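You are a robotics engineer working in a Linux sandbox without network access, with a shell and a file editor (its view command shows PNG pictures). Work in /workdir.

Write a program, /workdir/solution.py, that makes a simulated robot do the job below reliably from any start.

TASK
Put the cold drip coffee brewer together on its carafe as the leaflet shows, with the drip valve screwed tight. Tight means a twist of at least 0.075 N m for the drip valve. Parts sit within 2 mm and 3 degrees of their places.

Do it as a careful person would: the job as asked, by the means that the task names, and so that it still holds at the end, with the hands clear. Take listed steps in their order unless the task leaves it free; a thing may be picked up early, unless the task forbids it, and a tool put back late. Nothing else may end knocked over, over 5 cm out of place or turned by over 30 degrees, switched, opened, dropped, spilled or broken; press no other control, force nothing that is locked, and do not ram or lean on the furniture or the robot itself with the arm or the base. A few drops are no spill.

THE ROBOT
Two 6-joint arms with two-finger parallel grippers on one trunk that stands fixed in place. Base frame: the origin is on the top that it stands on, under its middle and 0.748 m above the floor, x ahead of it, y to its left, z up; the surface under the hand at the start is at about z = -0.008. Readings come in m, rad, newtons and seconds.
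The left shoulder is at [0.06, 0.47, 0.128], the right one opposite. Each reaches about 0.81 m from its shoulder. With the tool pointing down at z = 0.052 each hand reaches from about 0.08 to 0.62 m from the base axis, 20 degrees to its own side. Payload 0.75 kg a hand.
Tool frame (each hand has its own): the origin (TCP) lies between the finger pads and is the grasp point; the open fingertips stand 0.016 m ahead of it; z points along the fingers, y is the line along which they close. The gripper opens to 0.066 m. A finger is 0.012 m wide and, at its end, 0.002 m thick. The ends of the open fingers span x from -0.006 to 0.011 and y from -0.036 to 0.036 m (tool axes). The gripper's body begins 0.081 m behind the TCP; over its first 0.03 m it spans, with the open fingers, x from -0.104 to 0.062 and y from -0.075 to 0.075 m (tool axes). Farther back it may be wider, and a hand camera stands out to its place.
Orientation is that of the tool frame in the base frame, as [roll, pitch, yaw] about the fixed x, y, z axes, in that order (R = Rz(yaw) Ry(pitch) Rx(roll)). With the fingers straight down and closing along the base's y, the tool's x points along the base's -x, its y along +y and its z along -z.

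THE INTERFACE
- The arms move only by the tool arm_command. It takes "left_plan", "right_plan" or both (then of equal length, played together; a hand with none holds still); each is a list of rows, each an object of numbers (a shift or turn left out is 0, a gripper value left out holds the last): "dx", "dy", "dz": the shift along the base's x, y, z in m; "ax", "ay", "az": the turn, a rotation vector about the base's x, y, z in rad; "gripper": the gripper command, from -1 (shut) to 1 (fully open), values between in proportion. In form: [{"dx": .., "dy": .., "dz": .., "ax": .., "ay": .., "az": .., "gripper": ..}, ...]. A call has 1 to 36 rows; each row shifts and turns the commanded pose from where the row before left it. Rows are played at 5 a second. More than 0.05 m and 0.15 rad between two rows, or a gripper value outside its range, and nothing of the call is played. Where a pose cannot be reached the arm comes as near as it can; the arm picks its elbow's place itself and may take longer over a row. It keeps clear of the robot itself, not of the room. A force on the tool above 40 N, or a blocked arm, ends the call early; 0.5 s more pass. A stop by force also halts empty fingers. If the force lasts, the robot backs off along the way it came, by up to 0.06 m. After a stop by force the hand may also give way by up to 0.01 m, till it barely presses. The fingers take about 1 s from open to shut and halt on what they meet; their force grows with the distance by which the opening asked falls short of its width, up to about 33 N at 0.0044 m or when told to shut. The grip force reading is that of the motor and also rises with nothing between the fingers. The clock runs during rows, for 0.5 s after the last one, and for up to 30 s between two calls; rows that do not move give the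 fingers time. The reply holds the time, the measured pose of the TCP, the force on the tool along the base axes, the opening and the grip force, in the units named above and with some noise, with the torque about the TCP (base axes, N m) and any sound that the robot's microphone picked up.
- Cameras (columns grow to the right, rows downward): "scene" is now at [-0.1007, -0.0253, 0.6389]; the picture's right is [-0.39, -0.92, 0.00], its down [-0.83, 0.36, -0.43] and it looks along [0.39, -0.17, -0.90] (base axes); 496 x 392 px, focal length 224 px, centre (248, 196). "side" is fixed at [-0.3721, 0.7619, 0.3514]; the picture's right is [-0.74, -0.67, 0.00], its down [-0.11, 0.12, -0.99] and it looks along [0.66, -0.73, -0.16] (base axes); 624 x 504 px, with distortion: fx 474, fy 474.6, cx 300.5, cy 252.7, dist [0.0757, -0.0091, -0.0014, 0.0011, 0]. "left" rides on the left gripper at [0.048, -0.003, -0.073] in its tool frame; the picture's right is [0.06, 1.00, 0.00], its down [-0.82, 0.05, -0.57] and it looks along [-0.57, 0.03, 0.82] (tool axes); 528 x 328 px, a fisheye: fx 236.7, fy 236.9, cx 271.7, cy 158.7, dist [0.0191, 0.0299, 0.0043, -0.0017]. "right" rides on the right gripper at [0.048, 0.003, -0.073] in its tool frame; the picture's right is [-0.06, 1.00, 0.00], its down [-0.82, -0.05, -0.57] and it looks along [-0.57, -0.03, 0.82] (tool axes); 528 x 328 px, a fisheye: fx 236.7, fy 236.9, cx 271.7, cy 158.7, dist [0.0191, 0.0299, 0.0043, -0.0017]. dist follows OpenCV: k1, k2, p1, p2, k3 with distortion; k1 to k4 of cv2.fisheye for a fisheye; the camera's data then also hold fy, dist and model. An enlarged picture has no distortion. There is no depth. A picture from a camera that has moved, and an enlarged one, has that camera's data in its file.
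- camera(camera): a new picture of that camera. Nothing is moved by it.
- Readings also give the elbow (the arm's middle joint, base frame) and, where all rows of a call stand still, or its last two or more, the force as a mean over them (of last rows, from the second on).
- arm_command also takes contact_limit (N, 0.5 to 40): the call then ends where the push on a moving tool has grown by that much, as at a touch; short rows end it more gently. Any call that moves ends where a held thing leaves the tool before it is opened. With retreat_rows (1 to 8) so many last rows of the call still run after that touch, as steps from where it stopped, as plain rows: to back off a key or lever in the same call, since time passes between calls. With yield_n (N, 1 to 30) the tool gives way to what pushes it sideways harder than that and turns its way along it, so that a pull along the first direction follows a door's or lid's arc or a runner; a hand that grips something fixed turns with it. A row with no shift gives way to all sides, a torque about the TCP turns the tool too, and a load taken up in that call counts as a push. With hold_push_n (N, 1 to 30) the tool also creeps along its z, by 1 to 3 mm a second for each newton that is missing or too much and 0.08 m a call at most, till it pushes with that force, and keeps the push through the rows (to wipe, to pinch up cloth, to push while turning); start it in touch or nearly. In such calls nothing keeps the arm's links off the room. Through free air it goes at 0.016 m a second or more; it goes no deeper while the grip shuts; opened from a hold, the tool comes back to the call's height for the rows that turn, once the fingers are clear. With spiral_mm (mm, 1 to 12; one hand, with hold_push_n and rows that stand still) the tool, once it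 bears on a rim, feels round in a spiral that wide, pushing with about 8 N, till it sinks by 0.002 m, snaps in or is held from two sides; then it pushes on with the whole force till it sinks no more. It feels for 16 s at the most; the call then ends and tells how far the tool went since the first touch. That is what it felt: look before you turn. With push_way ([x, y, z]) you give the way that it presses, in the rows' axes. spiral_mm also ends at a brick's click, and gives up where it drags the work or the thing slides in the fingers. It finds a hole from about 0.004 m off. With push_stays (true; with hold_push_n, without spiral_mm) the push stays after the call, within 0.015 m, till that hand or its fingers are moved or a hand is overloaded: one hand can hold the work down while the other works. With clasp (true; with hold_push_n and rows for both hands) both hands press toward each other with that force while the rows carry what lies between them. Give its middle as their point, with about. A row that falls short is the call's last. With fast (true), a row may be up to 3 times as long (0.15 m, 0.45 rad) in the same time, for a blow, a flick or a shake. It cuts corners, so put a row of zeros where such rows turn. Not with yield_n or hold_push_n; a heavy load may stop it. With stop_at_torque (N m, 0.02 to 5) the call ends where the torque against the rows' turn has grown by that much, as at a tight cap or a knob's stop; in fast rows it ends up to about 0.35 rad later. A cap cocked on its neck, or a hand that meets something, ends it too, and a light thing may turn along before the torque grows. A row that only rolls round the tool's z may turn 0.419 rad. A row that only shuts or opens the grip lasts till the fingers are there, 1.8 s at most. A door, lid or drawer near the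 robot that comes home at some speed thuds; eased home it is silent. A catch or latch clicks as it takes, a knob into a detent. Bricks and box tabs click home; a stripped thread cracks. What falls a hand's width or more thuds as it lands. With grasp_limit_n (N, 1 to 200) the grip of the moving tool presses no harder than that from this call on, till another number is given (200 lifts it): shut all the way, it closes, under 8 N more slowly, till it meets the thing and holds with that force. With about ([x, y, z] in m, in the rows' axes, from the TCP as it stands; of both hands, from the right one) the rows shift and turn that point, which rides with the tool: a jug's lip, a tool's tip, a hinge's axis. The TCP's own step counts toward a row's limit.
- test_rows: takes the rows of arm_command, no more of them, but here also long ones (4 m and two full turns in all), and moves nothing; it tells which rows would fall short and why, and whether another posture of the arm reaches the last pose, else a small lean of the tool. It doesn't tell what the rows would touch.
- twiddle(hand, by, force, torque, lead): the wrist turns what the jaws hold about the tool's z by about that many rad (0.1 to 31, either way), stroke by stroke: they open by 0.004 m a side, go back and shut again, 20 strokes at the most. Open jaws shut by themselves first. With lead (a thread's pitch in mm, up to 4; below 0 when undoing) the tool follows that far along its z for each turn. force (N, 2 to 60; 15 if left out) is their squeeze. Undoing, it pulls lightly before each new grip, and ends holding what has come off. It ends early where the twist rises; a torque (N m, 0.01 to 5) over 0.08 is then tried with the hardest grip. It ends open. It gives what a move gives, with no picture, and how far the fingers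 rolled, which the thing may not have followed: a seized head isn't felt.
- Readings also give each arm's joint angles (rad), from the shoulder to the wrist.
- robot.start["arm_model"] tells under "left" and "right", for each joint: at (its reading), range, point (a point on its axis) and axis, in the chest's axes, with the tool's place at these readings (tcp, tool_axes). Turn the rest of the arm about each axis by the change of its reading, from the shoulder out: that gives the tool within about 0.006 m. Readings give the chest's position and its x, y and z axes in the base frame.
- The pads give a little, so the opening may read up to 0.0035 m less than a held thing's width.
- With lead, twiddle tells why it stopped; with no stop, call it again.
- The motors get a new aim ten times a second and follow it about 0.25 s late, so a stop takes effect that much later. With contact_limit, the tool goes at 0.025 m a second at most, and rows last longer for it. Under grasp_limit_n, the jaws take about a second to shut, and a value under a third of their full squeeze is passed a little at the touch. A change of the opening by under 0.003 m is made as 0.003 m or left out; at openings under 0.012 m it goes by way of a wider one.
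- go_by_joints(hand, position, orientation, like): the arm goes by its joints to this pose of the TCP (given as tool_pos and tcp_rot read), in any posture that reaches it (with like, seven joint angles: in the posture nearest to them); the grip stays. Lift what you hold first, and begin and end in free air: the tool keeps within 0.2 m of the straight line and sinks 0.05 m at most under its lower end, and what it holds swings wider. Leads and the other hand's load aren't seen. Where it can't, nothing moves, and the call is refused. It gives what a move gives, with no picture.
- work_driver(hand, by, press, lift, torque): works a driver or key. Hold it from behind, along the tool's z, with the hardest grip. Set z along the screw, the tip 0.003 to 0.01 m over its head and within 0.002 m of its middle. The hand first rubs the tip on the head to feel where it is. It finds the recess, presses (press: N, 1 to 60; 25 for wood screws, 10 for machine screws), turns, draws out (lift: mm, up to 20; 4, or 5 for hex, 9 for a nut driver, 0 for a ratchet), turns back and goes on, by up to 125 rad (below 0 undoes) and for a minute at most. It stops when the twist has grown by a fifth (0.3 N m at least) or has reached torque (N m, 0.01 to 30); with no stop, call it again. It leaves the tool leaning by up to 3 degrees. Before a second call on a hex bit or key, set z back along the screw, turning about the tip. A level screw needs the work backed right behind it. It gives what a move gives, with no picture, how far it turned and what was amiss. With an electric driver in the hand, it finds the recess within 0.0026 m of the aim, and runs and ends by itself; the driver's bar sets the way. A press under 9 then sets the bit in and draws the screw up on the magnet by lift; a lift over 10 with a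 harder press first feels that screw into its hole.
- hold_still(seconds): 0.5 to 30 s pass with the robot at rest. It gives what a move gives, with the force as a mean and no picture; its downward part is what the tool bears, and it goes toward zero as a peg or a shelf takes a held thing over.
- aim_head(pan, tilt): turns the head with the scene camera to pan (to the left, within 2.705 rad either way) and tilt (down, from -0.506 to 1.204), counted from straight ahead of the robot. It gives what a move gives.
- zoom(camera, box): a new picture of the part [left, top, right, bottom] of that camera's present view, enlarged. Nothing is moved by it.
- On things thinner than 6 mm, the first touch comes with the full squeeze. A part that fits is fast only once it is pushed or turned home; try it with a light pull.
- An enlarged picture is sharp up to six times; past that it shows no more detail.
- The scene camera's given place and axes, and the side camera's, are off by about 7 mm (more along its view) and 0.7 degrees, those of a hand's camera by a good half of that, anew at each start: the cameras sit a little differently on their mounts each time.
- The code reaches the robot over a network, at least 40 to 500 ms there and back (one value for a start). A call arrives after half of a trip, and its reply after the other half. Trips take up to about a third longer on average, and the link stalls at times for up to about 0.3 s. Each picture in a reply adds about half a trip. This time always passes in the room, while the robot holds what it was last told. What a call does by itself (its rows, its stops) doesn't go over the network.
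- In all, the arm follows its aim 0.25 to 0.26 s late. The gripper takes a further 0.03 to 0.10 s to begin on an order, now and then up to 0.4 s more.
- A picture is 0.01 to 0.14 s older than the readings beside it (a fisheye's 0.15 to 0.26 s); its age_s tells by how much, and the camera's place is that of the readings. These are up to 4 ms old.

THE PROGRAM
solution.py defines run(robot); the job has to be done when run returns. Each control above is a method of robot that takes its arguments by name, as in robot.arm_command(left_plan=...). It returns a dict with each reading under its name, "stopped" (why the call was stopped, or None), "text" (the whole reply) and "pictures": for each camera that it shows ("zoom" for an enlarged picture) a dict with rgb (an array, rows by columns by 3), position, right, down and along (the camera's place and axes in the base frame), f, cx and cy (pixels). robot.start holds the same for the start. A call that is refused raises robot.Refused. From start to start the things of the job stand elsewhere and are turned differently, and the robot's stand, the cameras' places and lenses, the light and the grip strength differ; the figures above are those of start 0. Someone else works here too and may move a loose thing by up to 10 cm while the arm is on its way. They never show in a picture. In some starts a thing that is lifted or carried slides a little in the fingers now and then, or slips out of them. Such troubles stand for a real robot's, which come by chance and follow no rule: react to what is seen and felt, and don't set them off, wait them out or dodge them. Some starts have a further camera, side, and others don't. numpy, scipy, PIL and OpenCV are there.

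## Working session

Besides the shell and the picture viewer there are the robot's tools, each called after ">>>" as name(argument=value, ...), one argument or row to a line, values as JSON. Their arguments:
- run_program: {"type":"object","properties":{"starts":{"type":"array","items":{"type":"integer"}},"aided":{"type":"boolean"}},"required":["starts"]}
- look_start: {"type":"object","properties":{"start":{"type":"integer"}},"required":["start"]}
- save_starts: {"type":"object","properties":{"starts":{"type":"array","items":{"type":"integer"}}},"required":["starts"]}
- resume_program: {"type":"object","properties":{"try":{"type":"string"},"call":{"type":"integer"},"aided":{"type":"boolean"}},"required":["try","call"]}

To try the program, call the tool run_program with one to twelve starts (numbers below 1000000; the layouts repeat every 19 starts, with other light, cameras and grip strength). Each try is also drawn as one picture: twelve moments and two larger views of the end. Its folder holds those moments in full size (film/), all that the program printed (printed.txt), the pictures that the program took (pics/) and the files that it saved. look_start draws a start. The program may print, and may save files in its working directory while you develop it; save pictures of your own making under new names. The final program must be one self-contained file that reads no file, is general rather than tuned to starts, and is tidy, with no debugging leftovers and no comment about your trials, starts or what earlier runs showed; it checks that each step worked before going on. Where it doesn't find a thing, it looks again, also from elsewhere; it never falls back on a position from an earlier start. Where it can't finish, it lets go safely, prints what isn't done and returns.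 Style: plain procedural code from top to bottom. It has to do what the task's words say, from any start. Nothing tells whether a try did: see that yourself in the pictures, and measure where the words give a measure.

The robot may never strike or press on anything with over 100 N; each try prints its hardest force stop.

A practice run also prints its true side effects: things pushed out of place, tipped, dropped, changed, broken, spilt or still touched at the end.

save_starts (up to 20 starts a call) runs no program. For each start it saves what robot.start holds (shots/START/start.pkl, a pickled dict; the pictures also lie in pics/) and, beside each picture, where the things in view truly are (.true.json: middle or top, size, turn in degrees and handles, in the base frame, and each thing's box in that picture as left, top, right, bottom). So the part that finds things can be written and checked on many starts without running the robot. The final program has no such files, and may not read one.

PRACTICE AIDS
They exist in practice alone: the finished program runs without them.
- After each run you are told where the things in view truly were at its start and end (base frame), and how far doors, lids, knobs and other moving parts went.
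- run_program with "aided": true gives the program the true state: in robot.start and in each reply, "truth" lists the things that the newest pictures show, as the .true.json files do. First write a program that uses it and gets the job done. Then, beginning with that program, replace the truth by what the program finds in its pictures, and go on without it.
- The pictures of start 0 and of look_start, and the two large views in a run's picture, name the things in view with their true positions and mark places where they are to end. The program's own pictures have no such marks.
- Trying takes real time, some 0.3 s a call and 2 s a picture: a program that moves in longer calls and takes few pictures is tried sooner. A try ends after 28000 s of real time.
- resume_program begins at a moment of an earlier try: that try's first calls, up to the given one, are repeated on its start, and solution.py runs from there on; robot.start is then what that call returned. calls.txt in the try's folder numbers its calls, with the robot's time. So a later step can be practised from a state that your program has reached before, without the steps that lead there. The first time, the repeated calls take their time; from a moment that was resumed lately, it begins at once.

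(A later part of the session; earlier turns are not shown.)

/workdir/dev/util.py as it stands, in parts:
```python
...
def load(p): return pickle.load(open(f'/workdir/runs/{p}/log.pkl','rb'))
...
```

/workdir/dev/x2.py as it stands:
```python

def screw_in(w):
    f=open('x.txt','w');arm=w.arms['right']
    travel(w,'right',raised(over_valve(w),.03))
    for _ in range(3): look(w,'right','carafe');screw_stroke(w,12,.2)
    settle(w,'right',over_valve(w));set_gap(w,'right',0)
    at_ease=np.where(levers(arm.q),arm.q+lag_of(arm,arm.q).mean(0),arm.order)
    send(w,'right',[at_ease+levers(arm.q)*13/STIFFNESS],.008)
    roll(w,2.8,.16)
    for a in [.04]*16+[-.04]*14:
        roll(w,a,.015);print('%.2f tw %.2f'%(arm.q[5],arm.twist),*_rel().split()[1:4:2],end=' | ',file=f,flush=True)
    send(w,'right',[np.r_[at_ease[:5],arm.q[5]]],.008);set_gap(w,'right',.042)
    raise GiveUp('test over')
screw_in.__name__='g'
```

```bash
cd /workdir && cat src/c_motion.py; ls runs/039_start59/film; ls runs/039_start59/pics | wc -l; ls runs/039_start59/pics | tail -30
```

```text
# ---------------------------------------------------------------- moving

def take_command(w, hand):
    """Tells the arm to stay where it is, so that the pose from which its rows count is known exactly."""
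    arm = w.arms[hand]
    arm.order = arm.q + lag_of(arm, arm.q).mean(0)
    pose = forward(hand, arm.order)
    turn = Rotation.from_matrix(pose[:3, :3]).as_euler("xyz")
    reply = w.robot.go_by_joints(hand=hand, position=pose[:3, 3].tolist(), orientation=turn.tolist(), like=arm.posture)
    take_readings(w, reply)


def command(w, hand, rows, **limits):
    """Plays the rows. Gives the reason if they were stopped."""
    reply = w.robot.arm_command(**{hand + "_plan": rows}, **limits)
    take_readings(w, reply)
    stopped = reply["stopped"] or ("the arm fell short" if "hand out of reach" in reply["text"] else None)
    if stopped:
        w.arms[hand].order = w.arms[hand].q
    return stopped


def send(w, hand, orders, stride):
    arm, rows = w.arms[hand], []
    for order in orders:
        step = step_between(forward(hand, arm.order), forward(hand, order))
        count = int(max(norm(step[:3]) / stride, norm(step[3:]) / 0.145)) + 1
        rows += [dict(zip(("dx", "dy", "dz", "ax", "ay", "az"), (step / count).tolist()))] * count
        arm.order = order
    rows.append({"dx": 0.0})
    for first in range(0, len(rows), 36):
        stopped = command(w, hand, rows[first:first + 36])
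        if stopped:
            raise Again(stopped)


def levers(q):
    """How far the wrist lies ahead of the shoulder and of the elbow, as entries for all six joints."""
    forearm = FOREARM * np.sin(q[1] + q[2])
    return np.array([0, UPPER_ARM * np.sin(q[1] + UPPER_LEAN) + forearm, forearm, 0, 0, 0])


def lag_of(arm, q):
    """How far the joints stay behind their orders, turning backward and forward. The shoulder's grows with reach."""
    return arm.lag + np.outer([-0.1, -0.04], [0, levers(q)[1], 0, 0, 0, 0])


def drive(w, hand, path, stride=0.035, free=True):
    """Takes the joints along a path of readings.

    The orders lead by the joints' lag, which is measured anew after each move through free air.
    """
    arm = w.arms[hand]
    orders, joints = [], np.arange(6)
    for last, q in zip([arm.q, *path], path):
        arm.way = np.where(abs(q - last) > 0.0012, q > last, arm.way)
        orders.append(q + lag_of(arm, q)[arm.way, joints])
    send(w, hand, orders, stride)
    if free:
        arm.lag[arm.way, joints] += np.clip(0.7 * (path[-1] - arm.q), -0.01, 0.01)


def set_gap(w, hand, gap):
    """Opens or shuts the fingers. A stop by force halts them, and they are then told once more."""
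    arm = w.arms[hand]
    arm.open_gap = gap or arm.open_gap
    rows = [{"gripper": float(np.clip(2 * gap / FULL_GAP - 1, -1, 1))}] * 2
    if abs(arm.gap - gap) > MM and command(w, hand, rows):
        command(w, hand, rows)


def settle(w, hand, pose, within=0.8 * MM):
    """Brings the tool to a pose near by, correcting until the readings agree."""
    for _ in range(5):
        drive(w, hand, line(w, hand, pose_of(w, hand), pose), stride=0.012)
        miss = step_between(pose_of(w, hand), pose)
        if norm(miss[:2]) < within and abs(miss[2]) < 3 * within and norm(miss[3:5]) < 10 * within:
            return


def within_reach(w, hand, pose):
    """The readings for a pose, with the tool leaning outward as far as the arm's length demands."""
    outward = (pose[:3, 3] - SHOULDER[hand]) * [1, 1, 0]
    for lean in np.arange(0, 1.3, 0.04):
        q = joints_for(w, hand, nudged(pose, np.r_[0, 0, 0, np.cross(outward, UP) * lean / norm(outward)]))
        if norm(wrist_of(hand, forward(hand, q))) < WRIST_REACH + 0.006 and q[4] < JOINT_HIGH[4] + 0.02:
            break
    return q


def reachable(hand, q):
    return norm(wrist_of(hand, forward(hand, q))) < WRIST_REACH and all(q > JOINT_LOW) and all(q < JOINT_HIGH)


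def line(w, hand, start, end):
    step = step_between(start, end)
    count = int(norm(step[:3]) / 0.025) + 1
    return [within_reach(w, hand, nudged(start, step * (i + 1) / count)) for i in range(count)]


def lift(w, hand, by):
    start = pose_of(w, hand)
    drive(w, hand, line(w, hand, start, raised(start, by)), stride=0.01)


def hand_points(w, hand, gap):
    """Points on the fingers, their rail, both camera housings and the held part, in the tool frame."""
    finger = [(x, 3 + 0.41 * back, 16 - back) for back in range(0, 70, 10) for x in (-0.37 * back, 2, 9 + 0.3 * back)]
    body = [(x, y, -68) for x in (-32, 0, 32) for y in range(-75, 76, 25)]
    body += [(x, y, z) for x, z in ((45, -64), (68, -70), (-60, -115), (-85, -105), (-106, -103)) for y in (-20, 20)]
    points = both_fingers(finger, gap) + [np.array(body) * MM]
    held = w.arms[hand].held
    if held:
        corners = np.vstack(SECTIONS[held])
        rings = around(corners[:, :1], np.linspace(0, 2 * np.pi, 12, endpoint=False), corners[:, 1:])
        points.append(apply(inv(pose_of(w, hand)) @ pose_of(w, held), rings.reshape(-1, 3)))
    return np.vstack(points)


def obstacles(w, but=()):
    """Upright cylinders (x, y, radius, top) around the parts and the robot itself."""
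    found = list(OWN_BODY)
    for name in (n for foot in on_table(w) for n in pile(w, foot) if n not in but):
        pose, half = pose_of(w, name), HEIGHT[name] / 2
        x, y, z = apply(pose, UP * half)
        sine, cosine = np.sin(tilt_of(pose)), abs(pose[2, 2])
        found.append((x, y, RADIUS[name] + sine * half, z + cosine * half + sine * RADIUS[name]))
    return np.array(found)


def clearance(points, cylinders):
    aside = norm(points[:, None, :2] - cylinders[:, :2], axis=2) - cylinders[:, 2]
    return np.maximum(aside, points[:, 2:] - cylinders[:, 3]).min()


def room_at(w, hand, q, points, cylinders):
    """The least distance of the arm and the hand's points from the cylinders, and of the hand's body from the table."""
    tool = true_tool(w, hand, q)
    wrist = apply(tool, -UP * HAND)
    links = np.vstack([np.linspace(elbow_of(hand, q), wrist, 12), np.linspace(wrist, apply(tool, -UP * 0.11), 4)])
    over_table = apply(tool, points[points[:, 2] < -0.05])[:, 2].min() - pose_of(w, "table")[2, 3]
    return min(clearance(apply(tool, points), cylinders), clearance(links, cylinders) - LINK_RADIUS, over_table)


def travel(w, hand, goal):
    """Goes up, across and down to a pose, over or around all that stands in the way."""
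    start = pose_of(w, hand)
    points = hand_points(w, hand, w.arms[hand].gap)
    cylinders = np.vstack([obstacles(w), [0, 0, 2, pose_of(w, "table")[2, 3]]])
    for height in np.arange(max(start[2, 3], goal[2, 3]), 0.45, 0.015):
        over_start, over_goal = raised(start, height - start[2, 3]), raised(goal, height - goal[2, 3])
        first, last = within_reach(w, hand, over_start), within_reach(w, hand, over_goal)
        count = int(max(norm((over_goal - over_start)[:3, 3]) / 0.03, abs(last - first).max() / 0.12)) + 2
        for swerve in (0, 0.15, -0.15):
            across = np.linspace(first, last, 2 * count + 1)
            across[:, 0] += swerve * np.sin(np.linspace(0, np.pi, len(across)))
            if all(room_at(w, hand, q, points, cylinders) > min(0.006 + 0.002 * count, 0.02) for q in across[1:]):
                path = [*line(w, hand, start, over_start), *across[2::2], *line(w, hand, over_goal, goal)]
                return drive(w, hand, path)
    raise Again("there is no free way")


def park(w, hand):
    pose = frame(SHOULDER[hand] + [0.19, 0, 0.17], [0, np.pi, 0])
    if norm(step_between(pose_of(w, hand), pose)[:3]) > 0.03:
        travel(w, hand, pose)


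def overhang(w, points):
    """How far the points lie outside the ground between the robot and the parts, where other things may stand."""
    ground = cv2.convexHull(np.array([SHOULDER["right"][:2], (0, 0), *w.places], np.float32))
    return np.array([-cv2.pointPolygonTest(ground, (x, y), True) for x, y, _ in points])


def best_choice(w, hand, choices, points, but):
    """Which of the choices, each a tool pose and the poses that lead to it, the arm reaches with most ease and room.

    After failures chance has a say, so that the same way is not tried again and again.
    """
    cylinders = obstacles(w, but)
    cylinders[:len(OWN_BODY), 2] += 0.02
    rated = []
    for index, poses in enumerate(choices):
        if any(norm(wrist_of(hand, pose)) > WRIST_REACH + 0.05 for pose in poses):
            continue
        joints = [joints_for(w, hand, pose) for pose in poses]
        if not all(reachable(hand, q) for q in joints):
            continue
        room, body = min(room_at(w, hand, q, points, cylinders) for q in joints), apply(poses[0], points)
        if room > 0.003 and max(overhang(w, body) - 0.5 * body[:, 2]) < 0.065 + 0.015 * w.failures:
            strain = max(norm(wrist_of(hand, poses[0])), 0.555) - 0.1 * tilt_of(poses[0]) + 0.001 * abs(joints[0][5])
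            risk = 0.15 * max(*overhang(w, body), 0.03) - min(room, 0.02)
            rated.append((strain + risk + 0.002 * w.failures * w.random.random(), index))
    return min(rated)[1] if rated else None


def lower(w, hand, goal, press=0.0):
    """Lowers the tool to a pose in small steps. Gives how far above it the tool was held up.

    The arm is soft, so asking for a few mm more than it can go presses with a few newtons only.
    """
    arm, friction = w.arms[hand], np.inf
    ask = left = pose_of(w, hand)[2, 3] - goal[2, 3]
    while left > MM - press * (ask > -press) and left - ask < 0.006:
        ask = max(-press, ask - np.clip((ask + press) / 2.2, 0.002, 0.009)) if ask > -press else ask - 0.0015
        drive(w, hand, [joints_for(w, hand, raised(goal, ask))], stride=0.005, free=False)
        left = pose_of(w, hand)[2, 3] - goal[2, 3]
        if left > 2.5 * MM:
            friction = arm.push
        elif arm.push > friction + 9:
            break
        aside = joints_for(w, hand, raised(goal, max(left, ask))) - arm.q
        arm.lag[arm.way, np.arange(6)] += np.clip(0.5 * aside, -0.002, 0.002)
    return left


00_0s.png
01_38s.png
02_60s.png
03_99s.png
04_127s.png
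05_172s.png
06_219s.png
07_277s.png
08_356s.png
09_497s.png
10_650s.png
11_787s.png
464
533_zoom.json
533_zoom.png
534_zoom.json
534_zoom.png
535_zoom.json
535_zoom.png
536_zoom.json
536_zoom.png
537_zoom.json
537_zoom.png
538_zoom.json
538_zoom.png
539_zoom.json
539_zoom.png
540_zoom.json
540_zoom.png
541_zoom.json
541_zoom.png
542_zoom.json
542_zoom.png
543_zoom.json
543_zoom.png
545_zoom.json
545_zoom.png
547_zoom.json
547_zoom.png
549_zoom.json
549_zoom.png
551_zoom.json
551_zoom.png
```

```bash
cd /workdir && cat runs/039_start59/calls.txt | awk '{$1=$1};1' | cut -c1-110 | grep -n -E "aim_head" | head -40; ls dev; cat dev/ov.py; cat dev/b.sh dev/final.sh dev/x.sh
```

```text
5:5 11.7 s aim_head
74:74 130.1 s aim_head
313:313 529.0 s aim_head
354:354 580.9 s aim_head
367:367 615.6 s aim_head
380:380 622.4 s aim_head
406:406 651.1 s aim_head
419:419 685.9 s aim_head
432:432 693.0 s aim_head
458:458 722.1 s aim_head
471:471 756.9 s aim_head
484:484 763.8 s aim_head
b.sh
d.sh
dbg.py
drop.py
e.py
e.sh
ed.py
env.py
final.sh
fing.py
fs.py
fs2.py
g.py
j2.py
jolt.py
k1.py
k2.py
k3.py
kin.py
l1.txt
l2.txt
lag.py
lag2.py
lf.py
lt.py
lv.py
lw.py
mg.py
mk.sh
mk_all.txt
mk_basket.txt
mk_filter.txt
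mk_tank.txt
mk_valve.txt
mock.py
ov.py
p1.py
p2.py
p3.py
p4.py
p5.py
p6.py
p7.py
p8.py
poses.pkl
poses_005_start15.pkl
poses_005_start4.pkl
poses_005_start7.pkl
r1.py
r2.py
refine.py
s1.py
sh.py
sm.py
t.sh
t1.py
t2.py
t3.py
t4.py
t5.py
t6.py
t7.py
tail.py
tail0.py
truth0.json
truth1.json
truth10.json
truth11.json
truth12.json
truth13.json
truth14.json
truth15.json
truth16.json
truth17.json
truth18.json
truth2.json
truth3.json
truth4.json
truth5.json
truth6.json
truth7.json
truth8.json
truth9.json
tt.py
util.py
vis.py
x.sh
x0.py
x1.py
x2.py
from fs import *
from PIL import Image
run,call=sys.argv[1],int(sys.argv[2]);P=pictures(load(run));T=[P[c][1] for c in sorted(P) if P[c][0]=='scene' and c<=call][-12:]
rgb=np.vstack([np.hstack([t['rgb'] for t in T[i:i+4]]) for i in (0,4,8)])
v=make_view('scene',{**T[0],'rgb':rgb})
x,y=map(int,project(v,apply(inv(v.given),np.array([*map(float,sys.argv[3:5]),0]))))
Image.fromarray(rgb[max(0,y-200):y+200,max(0,x-300):x+300]).save('/workdir/m0.png')
cd /workdir && cat src/*.py dev/tail0.py dev/tail.py > solution.py && python -m py_compile solution.py
cd /workdir; python - <<'P'
import glob
open('solution.py','w').write('\n\n\n'.join(open(f).read().strip('\n') for f in sorted(glob.glob('src/*.py')))+'\n')
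P
python -m py_compile solution.py
cd /workdir; (echo "RESUME=('$1',('g',));PLAN=$2"; cat src/*.py dev/tail0.py dev/tail.py dev/x2.py) > solution.py; python -m py_compile solution.py
```

```bash
cd /workdir && python3 -c "
from PIL import Image
import glob
fs=sorted(glob.glob('runs/039_start59/film/*.png'))
ims=[Image.open(f) for f in fs]
print([i.size for i in ims])
W=Image.new('RGB',(4*360,2*360))
for k,i in enumerate([1,2,4,5,6,7,8,9]):
    W.paste(ims[i].crop((280,80,400,200)).resize((360,360),Image.LANCZOS),((k%4)*360,(k//4)*360))
W.save('/tmp/f59.png')
"
```

```text
[(640, 400), (640, 400), (640, 400), (640, 400), (640, 400), (640, 400), (640, 400), (640, 400), (640, 400), (640, 400), (640, 400), (640, 400)]
```

View /tmp/f59.png

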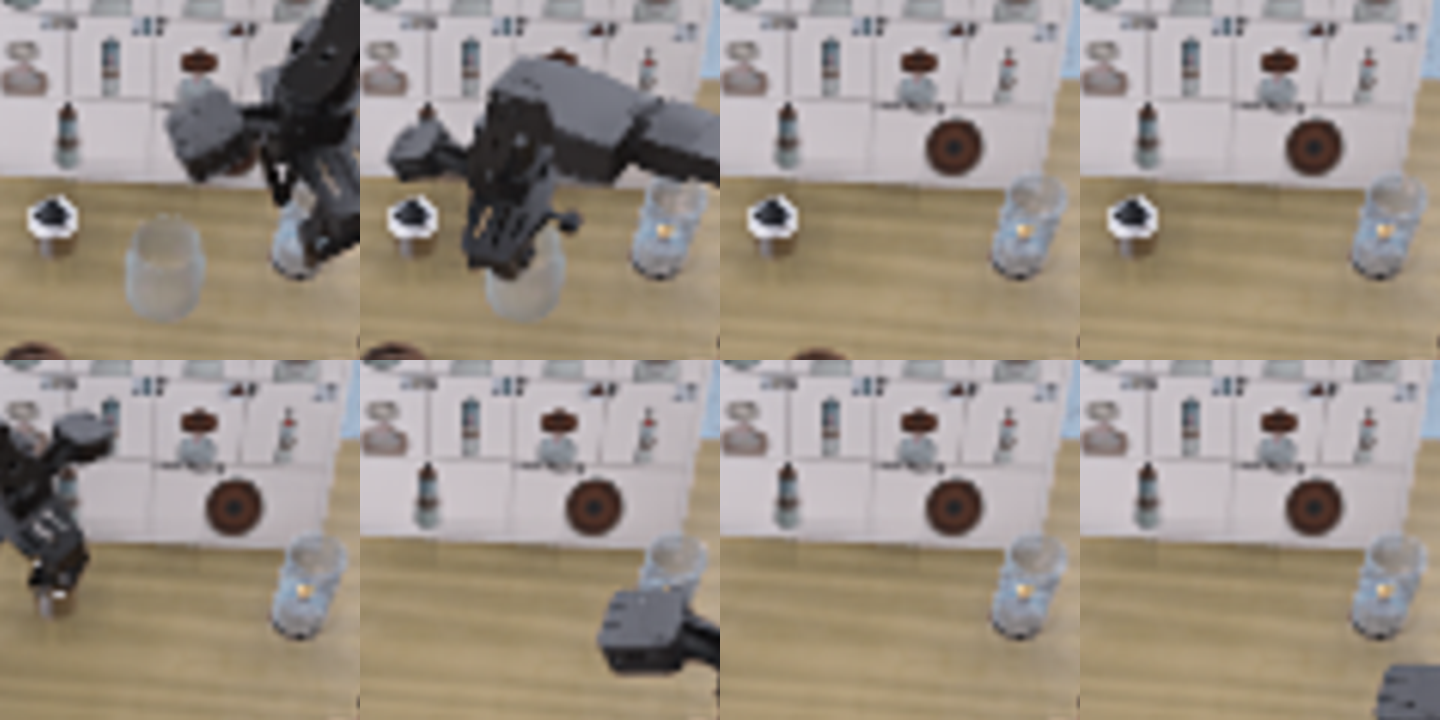

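```bash
cd /workdir && sed -n 296,356p runs/039_start59/calls.txt | awk '{$1=$1};1' | cut -c1-60 | tr '\n' ';'; echo; python3 - <<'P'
import glob,json,os
from PIL import Image
fs=sorted(glob.glob('runs/039_start59/pics/*.png'))
out=[]
for f in fs:
    j=json.load(open(f[:-4]+'.json'))
    n=int(os.path.basename(f)[:3])
    if 300<n<420: out.append(f"{os.path.basename(f)[:-4]}:{[round(x,2) for x in j['position']]}")
print(' '.join(out))
P
```

```text
296 498.9 s arm_command;297 500.0 s arm_command;298 501.1 s arm_command;299 501.3 s zoom;300 503.8 s arm_command;301 506.1 s arm_command;302 507.4 s arm_command;303 507.6 s zoom;304 514.2 s arm_command;305 514.4 s zoom;306 516.6 s arm_command;307 516.8 s zoom;308 518.7 s hold_still;309 519.5 s go_by_joints;310 520.7 s hold_still;311 521.7 s go_by_joints;312 527.8 s arm_command;313 529.0 s aim_head;314 529.1 s zoom;315 529.4 s zoom;316 529.7 s zoom;317 530.0 s zoom;318 530.2 s zoom;319 530.5 s zoom;320 530.8 s zoom;321 531.1 s zoom;322 531.3 s zoom;323 531.6 s zoom;324 531.9 s zoom;325 532.1 s zoom;326 540.7 s arm_command;327 540.9 s zoom;328 543.4 s arm_command;329 543.6 s zoom;330 545.4 s arm_command;331 546.7 s arm_command;332 548.2 s arm_command;333 549.3 s arm_command;334 550.4 s arm_command;335 552.3 s arm_command;336 553.6 s arm_command;337 554.7 s arm_command;338 555.8 s arm_command;339 557.1 s arm_command;340 558.4 s arm_command;341 560.2 s arm_command;342 560.3 s zoom;343 562.8 s arm_command;344 563.0 s zoom;345 565.7 s arm_command;346 566.9 s hold_still;347 567.8 s go_by_joints;348 569.0 s hold_still;349 570.2 s arm_command;350 572.8 s arm_command;351 574.6 s arm_command;352 575.5 s go_by_joints;353 579.7 s arm_command;354 580.9 s aim_head;355 581.1 s zoom;356 581.3 s zoom;
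301_zoom:[0.29, 0.2, 0.08] 303_zoom:[0.29, 0.2, 0.11] 306_zoom:[0.3, 0.04, 0.11] 314_zoom:[0.29, 0.04, 0.13] 318_zoom:[0.3, -0.05, 0.15] 320_zoom:[0.3, -0.05, 0.12] 326_zoom:[0.31, -0.05, 0.09] 328_zoom:[0.31, -0.05, 0.13] 330_zoom:[0.13, -0.23, 0.23] 332_zoom:[0.11, -0.27, 0.22] 339_zoom:[0.11, -0.27, 0.2] 343_zoom:[0.11, -0.27, 0.24] 345_zoom:[0.46, -0.23, 0.24] 347_zoom:[0.46, -0.23, 0.21] 355_zoom:[-0.09, 0.0, 0.65] 356_zoom:[-0.09, 0.0, 0.65] 357_zoom:[-0.09, 0.0, 0.65] 358_zoom:[-0.09, 0.0, 0.65] 359_zoom:[-0.09, 0.0, 0.65] 360_zoom:[-0.09, 0.0, 0.65] 361_zoom:[-0.09, 0.0, 0.65] 362_zoom:[-0.09, 0.0, 0.65] 363_zoom:[-0.09, 0.0, 0.65] 364_zoom:[-0.09, 0.0, 0.65] 365_zoom:[-0.09, 0.0, 0.65] 366_zoom:[-0.09, 0.0, 0.65] 368_zoom:[0.48, -0.26, 0.24] 370_zoom:[0.48, -0.26, 0.21] 384_zoom:[0.48, -0.26, 0.18] 386_zoom:[0.48, -0.26, 0.21] 397_zoom:[-0.09, 0.0, 0.65] 398_zoom:[-0.09, 0.0, 0.65] 399_zoom:[-0.09, 0.0, 0.65] 400_zoom:[-0.09, 0.0, 0.65] 401_zoom:[-0.09, 0.0, 0.65] 402_zoom:[-0.09, 0.0, 0.65] 403_zoom:[-0.09, 0.0, 0.65] 404_zoom:[-0.09, 0.0, 0.65] 405_zoom:[-0.09, 0.0, 0.65] 406_zoom:[-0.09, 0.0, 0.65] 407_zoom:[-0.09, 0.0, 0.65] 408_zoom:[-0.09, 0.0, 0.65] 411_zoom:[-0.1, -0.03, 0.65] 412_zoom:[-0.1, -0.03, 0.65] 413_zoom:[-0.1, -0.03, 0.65] 414_zoom:[-0.1, -0.03, 0.65] 415_zoom:[-0.1, -0.03, 0.65] 416_zoom:[-0.1, -0.03, 0.65] 417_zoom:[-0.1, -0.03, 0.65] 418_zoom:[-0.1, -0.03, 0.65] 419_zoom:[-0.1, -0.03, 0.65]
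```

```bash
cd /workdir && python3 - <<'P'
from PIL import Image
import numpy as np
R='runs/039_start59/pics/'
def mos(n):
    T=[np.array(Image.open(f'{R}{n+i}_zoom.png')) for i in range(12)]
    return Image.fromarray(np.vstack([np.hstack(T[i:i+4]) for i in (0,4,8)]))
a,b=mos(355),mos(397)
print(a.size)
W=Image.new('RGB',(1600,600))
for k,n in enumerate([345,347,368,370,384,386]):
    W.paste(Image.open(f'{R}{n}_zoom.png').resize((400,250)),((k%3)*400,(k//3)*300))
w,h=a.size
box=(int(w*.6),int(h*.15),int(w*.6)+500,int(h*.15)+375)
W.paste(a.crop(box).resize((400,300)),(1200,0));W.paste(b.crop(box).resize((400,300)),(1200,300))
W.save('/tmp/g59.png')
P
```

```text
(1984, 1176)
```

View /tmp/g59.png

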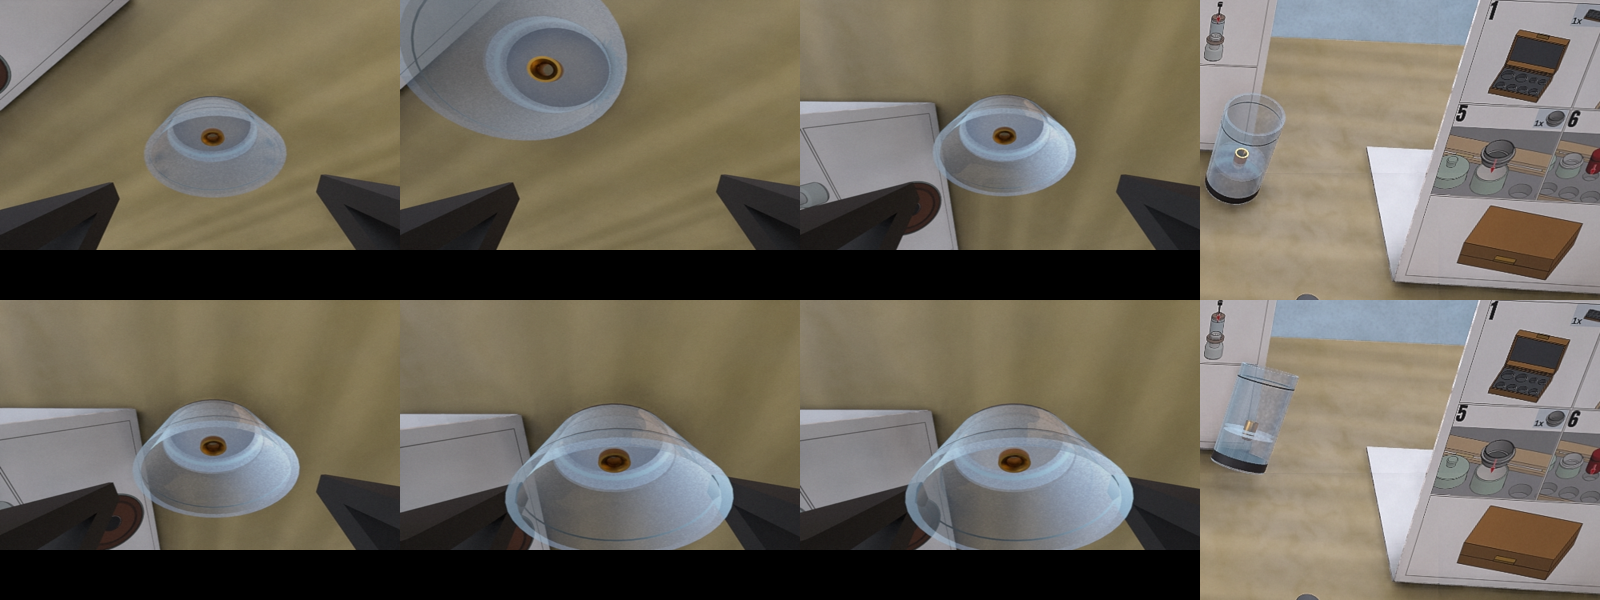

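```bash
cd /workdir && head -3 runs/039_start57/calls.txt; cat runs/039_start57/pics/$(ls runs/039_start57/pics | grep json | sed -n 30p); echo; for d in runs/039_start*; do echo $d: $(grep -E "hold_still|aim_head" $d/calls.txt | awk '{printf "%s(%s,%ds) ", substr($4,1,4), $1, $2}') end $(tail -1 $d/calls.txt); done
```

```text
1 0.8 s go_by_joints
2 1.6 s go_by_joints
3 7.6 s arm_command
{"position": [0.2652, -0.1358, 0.123], "right": [-0.8301, 0.5574, -0.012], "down": [0.4493, 0.6815, 0.5776], "along": [0.3301, 0.4741, -0.8162], "f": 409.7, "cx": 268.3, "cy": 446.1, "age_s": 0.168}
runs/039_start57: aim_(5,11s) hold(69,101s) hold(71,102s) aim_(77,115s) hold(301,442s) hold(303,443s) aim_(309,454s) hold(337,478s) hold(339,480s) aim_(345,490s) end 475 725.9 s arm_command
runs/039_start58: aim_(5,9s) hold(189,342s) hold(191,345s) aim_(194,352s) end 346 652.9 s arm_command
runs/039_start59: aim_(5,11s) hold(65,110s) hold(67,112s) aim_(74,130s) hold(308,518s) hold(310,520s) aim_(313,529s) hold(346,566s) hold(348,569s) aim_(354,580s) aim_(367,615s) aim_(380,622s) hold(401,643s) hold(403,645s) aim_(406,651s) aim_(419,685s) aim_(432,693s) hold(453,714s) hold(455,716s) aim_(458,722s) aim_(471,756s) aim_(484,763s) end 505 787.2 s arm_command
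runs/039_start60: aim_(5,11s) end 379 701.4 s arm_command
runs/039_start61: aim_(5,11s) hold(26,54s) hold(28,56s) aim_(31,64s) hold(46,80s) hold(48,82s) aim_(51,91s) hold(66,106s) hold(68,108s) aim_(71,117s) end 465 830.4 s arm_command
runs/039_start62: aim_(5,8s) end 397 728.5 s arm_command
runs/039_start63: aim_(5,11s) hold(41,67s) hold(43,69s) aim_(49,82s) hold(141,232s) hold(143,234s) aim_(149,247s) end 492 799.8 s arm_command
runs/039_start64: aim_(5,12s) end 327 608.2 s arm_command
runs/039_start65: aim_(5,13s) end 381 842.6 s arm_command
runs/039_start66: aim_(5,12s) hold(206,357s) hold(208,359s) aim_(215,376s) hold(267,457s) hold(269,459s) aim_(272,469s) end 439 785.6 s arm_command
runs/039_start67: aim_(5,12s) hold(40,78s) hold(42,80s) aim_(49,98s) hold(309,554s) hold(311,556s) aim_(317,572s) end 474 894.2 s arm_command
runs/039_start68: aim_(5,11s) hold(253,391s) hold(255,393s) end 436 701.4 s arm_command
```

```bash
cd /workdir && cat > dev/retries.py <<'P'
import glob,sys,os
from PIL import Image,ImageDraw
rows=[]
for d in sorted(glob.glob(f'runs/{sys.argv[1]}_start*')):
    calls=[l.split() for l in open(d+'/calls.txt')]
    z=[int(c[0]) for c in calls if c[3]=='zoom']
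    pics=sorted(glob.glob(d+'/pics/*_zoom.png'),key=lambda f:int(os.path.basename(f).split('_')[0]))
    assert len(z)==len(pics),(len(z),len(pics))
    last=-99
    for c in calls:
        n=int(c[0])
        if c[3]=='hold_still':
            if n-last>7:
                k=max(i for i,x in enumerate(z) if x<n)
                rows.append((d.split('start')[1],n,[(z[i],pics[i]) for i in (k-1,k)]))
            last=n
W=Image.new('RGB',(3*520,160*((len(rows)+2)//3)))
for r,(s,n,ps) in enumerate(rows):
    for j,(c,p) in enumerate(ps):
        im=Image.open(p).resize((252,157));ImageDraw.Draw(im).text((3,3),f's{s} retry@{n} pic@{c}',fill=(255,255,0))
        W.paste(im,((r%3)*520+j*253,(r//3)*160))
W.save('/tmp/retries.png');print(len(rows))
P
python3 dev/retries.py 039
```

```text
19
```

View /tmp/retries.png

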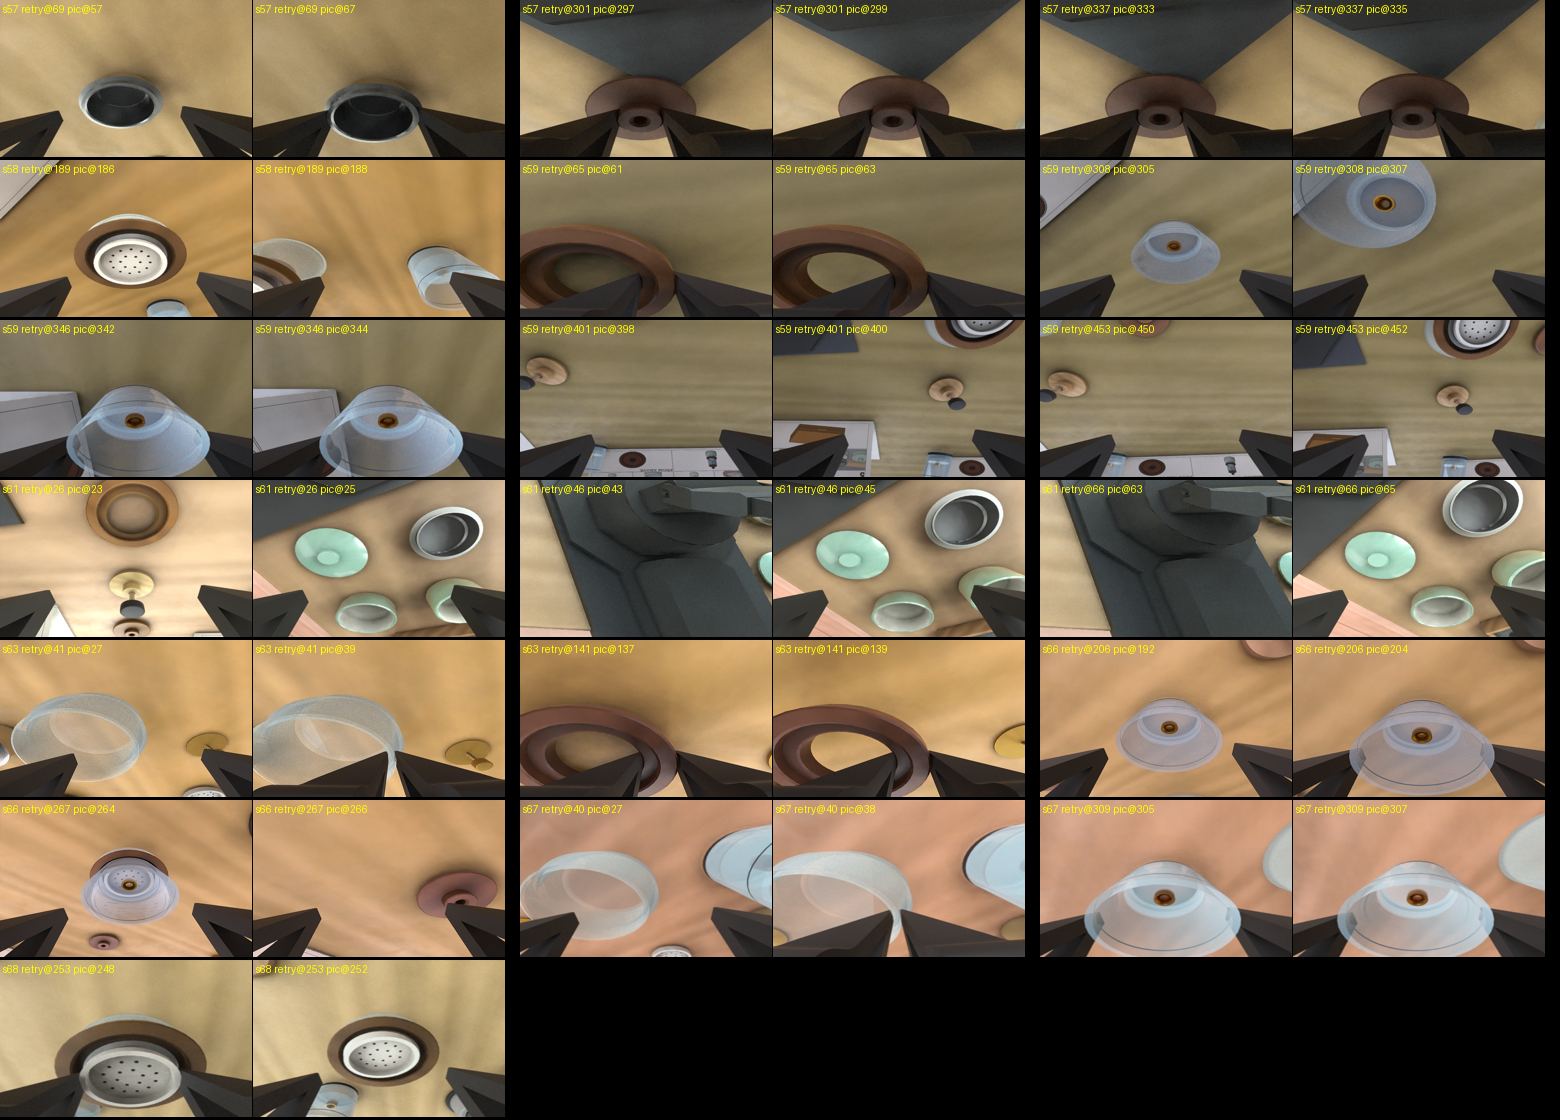

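```bash
cd /workdir && cat dev/fs.py dev/env.py dev/tail0.py dev/tail.py dev/ed.py dev/sm.py; cat dev/fs2.py | head -50
```

```text
from env import *
from sh import pictures
import glob
def world(run,key):
    SN=pickle.load(open(glob.glob('/workdir/runs/%s*/snap.pkl'%run)[0],'rb'))
    w=SimpleNamespace(**pickle.loads(SN[[k for k in SN if k[-1]==key][0]]))
    P=pictures(load(run));T=[P[c][1] for c in sorted(P) if P[c][0]=='scene' and c<=w.robot][-12:]
    rgb=np.vstack([np.hstack([t['rgb'] for t in T[i:i+4]]) for i in (0,4,8)])
    w.overview=make_view('scene',{**T[0],'rgb':rgb});return w,rgb
if __name__=='__main__':
    w,im=world(*sys.argv[1:3]);v=w.overview
    name=sys.argv[3];hand=sys.argv[4]
    sp=free_spots(w,name,.7,.04);print(len(sp))
    for s in sp:
        ok=choose_yaw(w,hand,s,.03,[]) is not None
        r=norm((s-SHOULDER['right'])[:2])
        p=project(v,apply(inv(camera_of(w,v)),s));cv2.circle(im,tuple(int(c) for c in p),9 if r<.55 else 5,(0,255,0) if ok else (255,0,0),-1)
    from PIL import Image
    print(im.shape,{n:pose_of(w,n)[:2,3] for n in on_table(w)})
    Image.fromarray(im).resize((1000,im.shape[0]*1000//im.shape[1])).save('/workdir/m0.png')
import glob,json,time,sys,pickle
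from util import load,sheet,N
for _f in sorted(glob.glob('/workdir/src/*.py')): exec(compile(open(_f).read(),_f,'exec'))
np.set_printoptions(suppress=True,linewidth=220,precision=2)
def short(n): return n.split()[-1]
def truth(tr): return {short(t['name']):np.array([t['centre'][0],t['centre'][1],t['foot_top_z'][0]]) for t in tr if t['name'] in N+['valve stand']}
def draw(view,rgb,names,poses,scale=1):
    im=cv2.resize(rgb,None,fx=scale,fy=scale,interpolation=cv2.INTER_CUBIC)
    for name in names:
        P=visible_outline(view,name,poses)
        if not len(P): continue
        uv=project(view,P);o,s=edges_across(view,uv,3);m=(s*np.exp(-.5*o**2/2)).max(1)
        for q,g in zip(uv,m):
            for p in q[1:3]: cv2.circle(im,tuple(int(c) for c in np.round(((p+.5)*scale-.5)*16)),16,(0,255,0) if g>.4 else (255,0,0),-1,cv2.LINE_AA,4)
    return im

import pickle as _pk, time as _tm
LOG=[]
class Rec:
    def __init__(s,r): s.r=r; s.start=r.start; s.Refused=r.Refused; LOG.append(('start',{},r.start,''));s.tag='';s.n=0
    def __getattr__(s,n):
        f=getattr(s.r,n)
        def g(**k):
            t=_tm.time(); s.n+=1; o=f(**k); o['real']=_tm.time()-t; LOG.append((n,k,o,s.tag)); return o
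        return g

_depth=[0];_W=[None];_out=open('trace.txt','w')
def _note(*a):
    print('%4d'%_W[0].robot.n,'  '*_depth[0],*a,file=_out,flush=True)
def _f(v,k=1000,p=1): return '['+' '.join('%.*f'%(p,x*k) for x in v)+']'
def _trace(name,after=None):
    f=globals()[name]
    def g(w,*a,**k):
        _W[0]=w
        if not after: _note(name,*[x for x in a if isinstance(x,str)])
        n=w.robot.n;_depth[0]+=1
        try: r=f(w,*a,**k)
        except (Again,GiveUp) as e:
            if not getattr(e,'seen',0): _note('!!',repr(e));e.seen=1
            raise
        finally: _depth[0]-=1
        if after: _note(name,after(w,r,*a,**k),'n=%d'%(w.robot.n-n))
        return r
    globals()[name]=g
def _miss(w,h,pose):
    m=step_between(pose,pose_of(w,h));return _f(m[:3])+_f(m[3:],57.3)
_obs=observe
_trk=track;_sc=[]
def track(w,view,name,*a):
    _sc.append('');names=pile(w,name);before=poses_in(w,view,names);r=_trk(w,view,name,*a);x=' '.join(_sc);_sc.clear()
    return _rep(w,view,names,before,r,x)
def observe(w,view,names,*a,**k):
    before=poses_in(w,view,names);r=_obs(w,view,names,*a,**k)
    if _sc: _sc.append('%.2f'%(r or 0));return r
    return _rep(w,view,names,before,r,'%.2f'%(r or 0))
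def _rep(w,view,names,before,r,x):
    if r is not None:
        now=poses_in(w,view,[*w.rests,*w.arms]);n=names[-1]
        LOG.append(('obs',dict(names=names,score=r,poses=now,camera=view.camera,gap=view.gap,call=w.robot.n),{},''))
        if n in SOLID:
            P=pose_of(w,n);par=w.rests[n][0];rel=P[:3,3]-pose_of(w,par)[:3,3];ax=P[:2,2]
            if par in w.arms: Q=inv(pose_of(w,par))@P;rel=apply(Q,UP*GRIPS[n][1]*MM)-TIPS;ax=Q[:2,2]
            d=camera_of(w,view)[:3,:3]@step_between(before[n],now[n])[:3]
            _note('obs',names[0]+'+'*(len(names)-1),x,'d',_f(d),'on',par,_f(rel),'ax',_f(ax,57.3))
        elif r<.7 or not w.arms[n].known: _note('obs',n,'%.2f'%r,_f(w.mean[w.slot[n,'camera']]))
    return r
_drv=drive
def drive(w,hand,path,*a,**k):
    q0=w.arms[hand].q;r=_drv(w,hand,path,*a,**k);arm=w.arms[hand]
    LOG.append(('drive',dict(hand=hand,q0=q0,goal=path[-1],q=arm.q,order=arm.order,way=arm.way.copy(),free=k.get('free',True),call=w.robot.n),{},''))
    return r
for _n in 'survey pick put_on let_go get_to_know set_down shift screw_in sits_right back_off'.split():
    if _n in globals(): _trace(_n)
_trace('settle',lambda w,r,h,pose,*a,**k:_miss(w,h,pose));_trace('travel',lambda w,r,h,pose,*a,**k:_f(pose[:3,3],p=0)+_miss(w,h,pose));_trace('lower',lambda w,r,h,pose,*a,**k:_miss(w,h,pose))
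_trace('set_gap',lambda w,r,h,g:'%.1f->%.1f'%(g*1000,w.arms[h].gap*1000))
_trace('roll',lambda w,r,a,*x,**k:'%.2f to %.2f lag %.0f tw %.2f %s'%(a,w.arms['right'].q[5],(w.arms['right'].order-w.arms['right'].q)[5]*1000,w.arms['right'].twist,(r or '')[:16])+_rel());_trace('screw_stroke',lambda w,r,*p:'%.2f %.2f'%r)
_run=run
def run(robot):
    t=_tm.time()
    r=Rec(robot);_W[0]=SimpleNamespace(robot=r)
    if RESUME: r.start={**r.start,'pictures':_pk.load(open('/workdir/runs/%s/log.pkl'%RESUME[0],'rb'))[0][2]['pictures']}
    try: _run(r)
    finally:
        _pk.dump(LOG,open('log.pkl','wb'));w=_W[0];r=w.robot;w.robot=None;_pk.dump(w,open('world.pkl','wb'));print('real %.0f s, calls %.0f s'%(_tm.time()-t,sum(o.get('real',0) for n,k,o,t in LOG)))
_kt=keep_trying;_SN={}
try: RESUME
except NameError: RESUME=None
def keep_trying(w,step,*a):
    global RESUME
    _W[0]=w;key=(step.__name__,)+a
    if RESUME:
        if key!=RESUME[1]: return
        d=_pk.loads(_pk.load(open('/workdir/runs/%s/snap.pkl'%RESUME[0],'rb'))[RESUME[-1]])
        T=[l[2]['pictures']['zoom'] for l in _pk.load(open('/workdir/runs/%s/log.pkl'%RESUME[0],'rb')) if l[0]=='zoom'][:12]
        d['overview']=d['first_overview']=make_view('scene',{**T[0],'rgb':np.vstack([np.hstack([t['rgb'] for t in T[i:i+4]]) for i in (0,4,8)])});RESUME=None
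        w.robot.n=d.pop('robot');vars(w).update(d);take_readings(w,w.robot.start);LOG.append(('resume',dict(call=w.robot.n),{},''))
    _note('STEP',key)
    _SN[key]=_pk.dumps({**vars(w),'robot':w.robot.n,'overview':None,'first_overview':None});_pk.dump(_SN,open('snap.pkl','wb'))
    return _kt(w,step,*a)

_tc=take_command
def take_command(w,h):
    if not RESUME: _tc(w,h)

def _rel():
    o=[l[2] for l in LOG[-5:] if 'truth' in l[2]]
    T={x['name'].split()[-1]:x for x in o[-1]['truth']} if o else {}
    return ' rel %d tank %d tilt %d'%((T['valve']['yaw']-T['tank']['yaw'])%360,T['tank']['yaw'],T['tank']['tilt']) if 'valve' in T and 'tank' in T else ''
_bp=best_place
def best_place(w,view,name,att,*a):
    r=_bp(w,view,name,att,*a)
    if w.places: _note('search',name,len(att),view.camera,'%.2f'%r[0],_f(r[1][:2,3],p=0) if r[1] is not None else '')
    return r
import glob
def sub(old,new,count=1):
    hits=[f for f in glob.glob('/workdir/src/*.py') if old in open(f).read()]
    assert len(hits)==1,(hits,old)
    s=open(hits[0]).read();assert s.count(old)==count,(s.count(old),old)
    open(hits[0],'w').write(s.replace(old,new))
def func(name,new):
    import re
    for f in glob.glob('/workdir/src/*.py'):
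        s=open(f).read();m=re.search(r'^def %s\(.*?(?=^def |^# ---|^[A-Z_]+ =|\Z)'%name,s,re.S|re.M)
        if m: open(f,'w').write(s[:m.start()]+(new.strip('\n')+'\n\n\n' if new else '')+s[m.end():]);return
    raise KeyError(name)
import sys,glob,re,numpy as np,pickle
for d in sorted(glob.glob('/workdir/runs/%s*'%sys.argv[1])):
    print('==',d.split('/')[-1]);line='';sc={}
    for l in open(d+'/trace.txt'):
        p=l.split();n=p[0];s=' '.join(p)
        if p[1]=='STEP': line+=' %s@%s'%(re.findall(r"'(\w+)'",l)[-1][:6],n)
        if p[1]=='shift': line+='(%s)'%p[2][0]
        if p[1]=='!!': print('  ',s[:130])
        if p[1]=='screw_stroke': line+=' [%s %s]'%(p[2],p[3])
        if p[1]=='lower':
            v=[float(x) for x in re.findall(r'-?\d+\.\d',l)]
            if np.hypot(*v[:2])>2 or abs(v[2])>3: print('  ',s)
        if p[1]=='obs' and p[4]!='d' and p[4][0]!='[':
            v=[float(x) for x in re.findall(r'-?\d+\.\d',l.split(' d ')[1])];k=p[2] if '+' not in p[2] else p[2].strip('+')+'+'
            sc.setdefault(k,[]).append(max(float(p[3]),float(p[4])))
            if float(p[4])>=max(.45,float(p[3])+.04): print('  ',s)
    print('  ',line);print('   min',' '.join('%s %.2f'%(k[:4]+'+'*('+' in k),min(v)) for k,v in sc.items()))
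from fs import *
from mock import leafdist
import os,re
for d in sorted(glob.glob('/workdir/runs/02[0-3]*')):
    run=os.path.basename(d)
    try: w,im=world(run,'basket')
    except Exception as e: continue
    i=int(run.split('start')[1])%19;TT=json.load(open(f'truth{i}.json'));other=[t for k,t in TT.items() if k not in N+['valve stand']]
    spots = np.mgrid[0.12:0.42:0.015, -0.45:0.4:0.015, 0:1].reshape(3, -1).T + pose_of(w, "table")[:3, 3]
    disc = around(np.linspace(0, .032, 24)[:, None], YAWS, 0).reshape(-1, 3)
    pixels = project(w.overview, apply(inv(camera_of(w, w.overview)), spots[:, None] + disc))
    e = cv2.remap(norm(edge_map(w.overview, 1), axis=2), pixels.astype(np.float32), None, cv2.INTER_LINEAR).max(1)
    do=np.array([min(leafdist(s[None],t) for t in other) for s in spots])
    dp=np.min([norm(spots[:,:2]-p-[.02,0],axis=1) for p in w.places],0)
    free=(do>.06)&(dp>.1)&(abs(spots[:,1])<.28)
    print(run,'free',free.sum(),np.percentile(e[free],[10,50,80,95]),'on things',np.percentile(e[do<.01],[0,3,10,50]) if (do<.01).any() else '', 'all',np.percentile(e,[10,20]),'overh',overhang(w,spots[do<.0]).min().round(3))
```

View /workdir/runs/039_start61/film/01_54s.png

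```text
The path /workdir/runs/039_start61/film/01_54s.png does not exist. Please provide a valid path.
```

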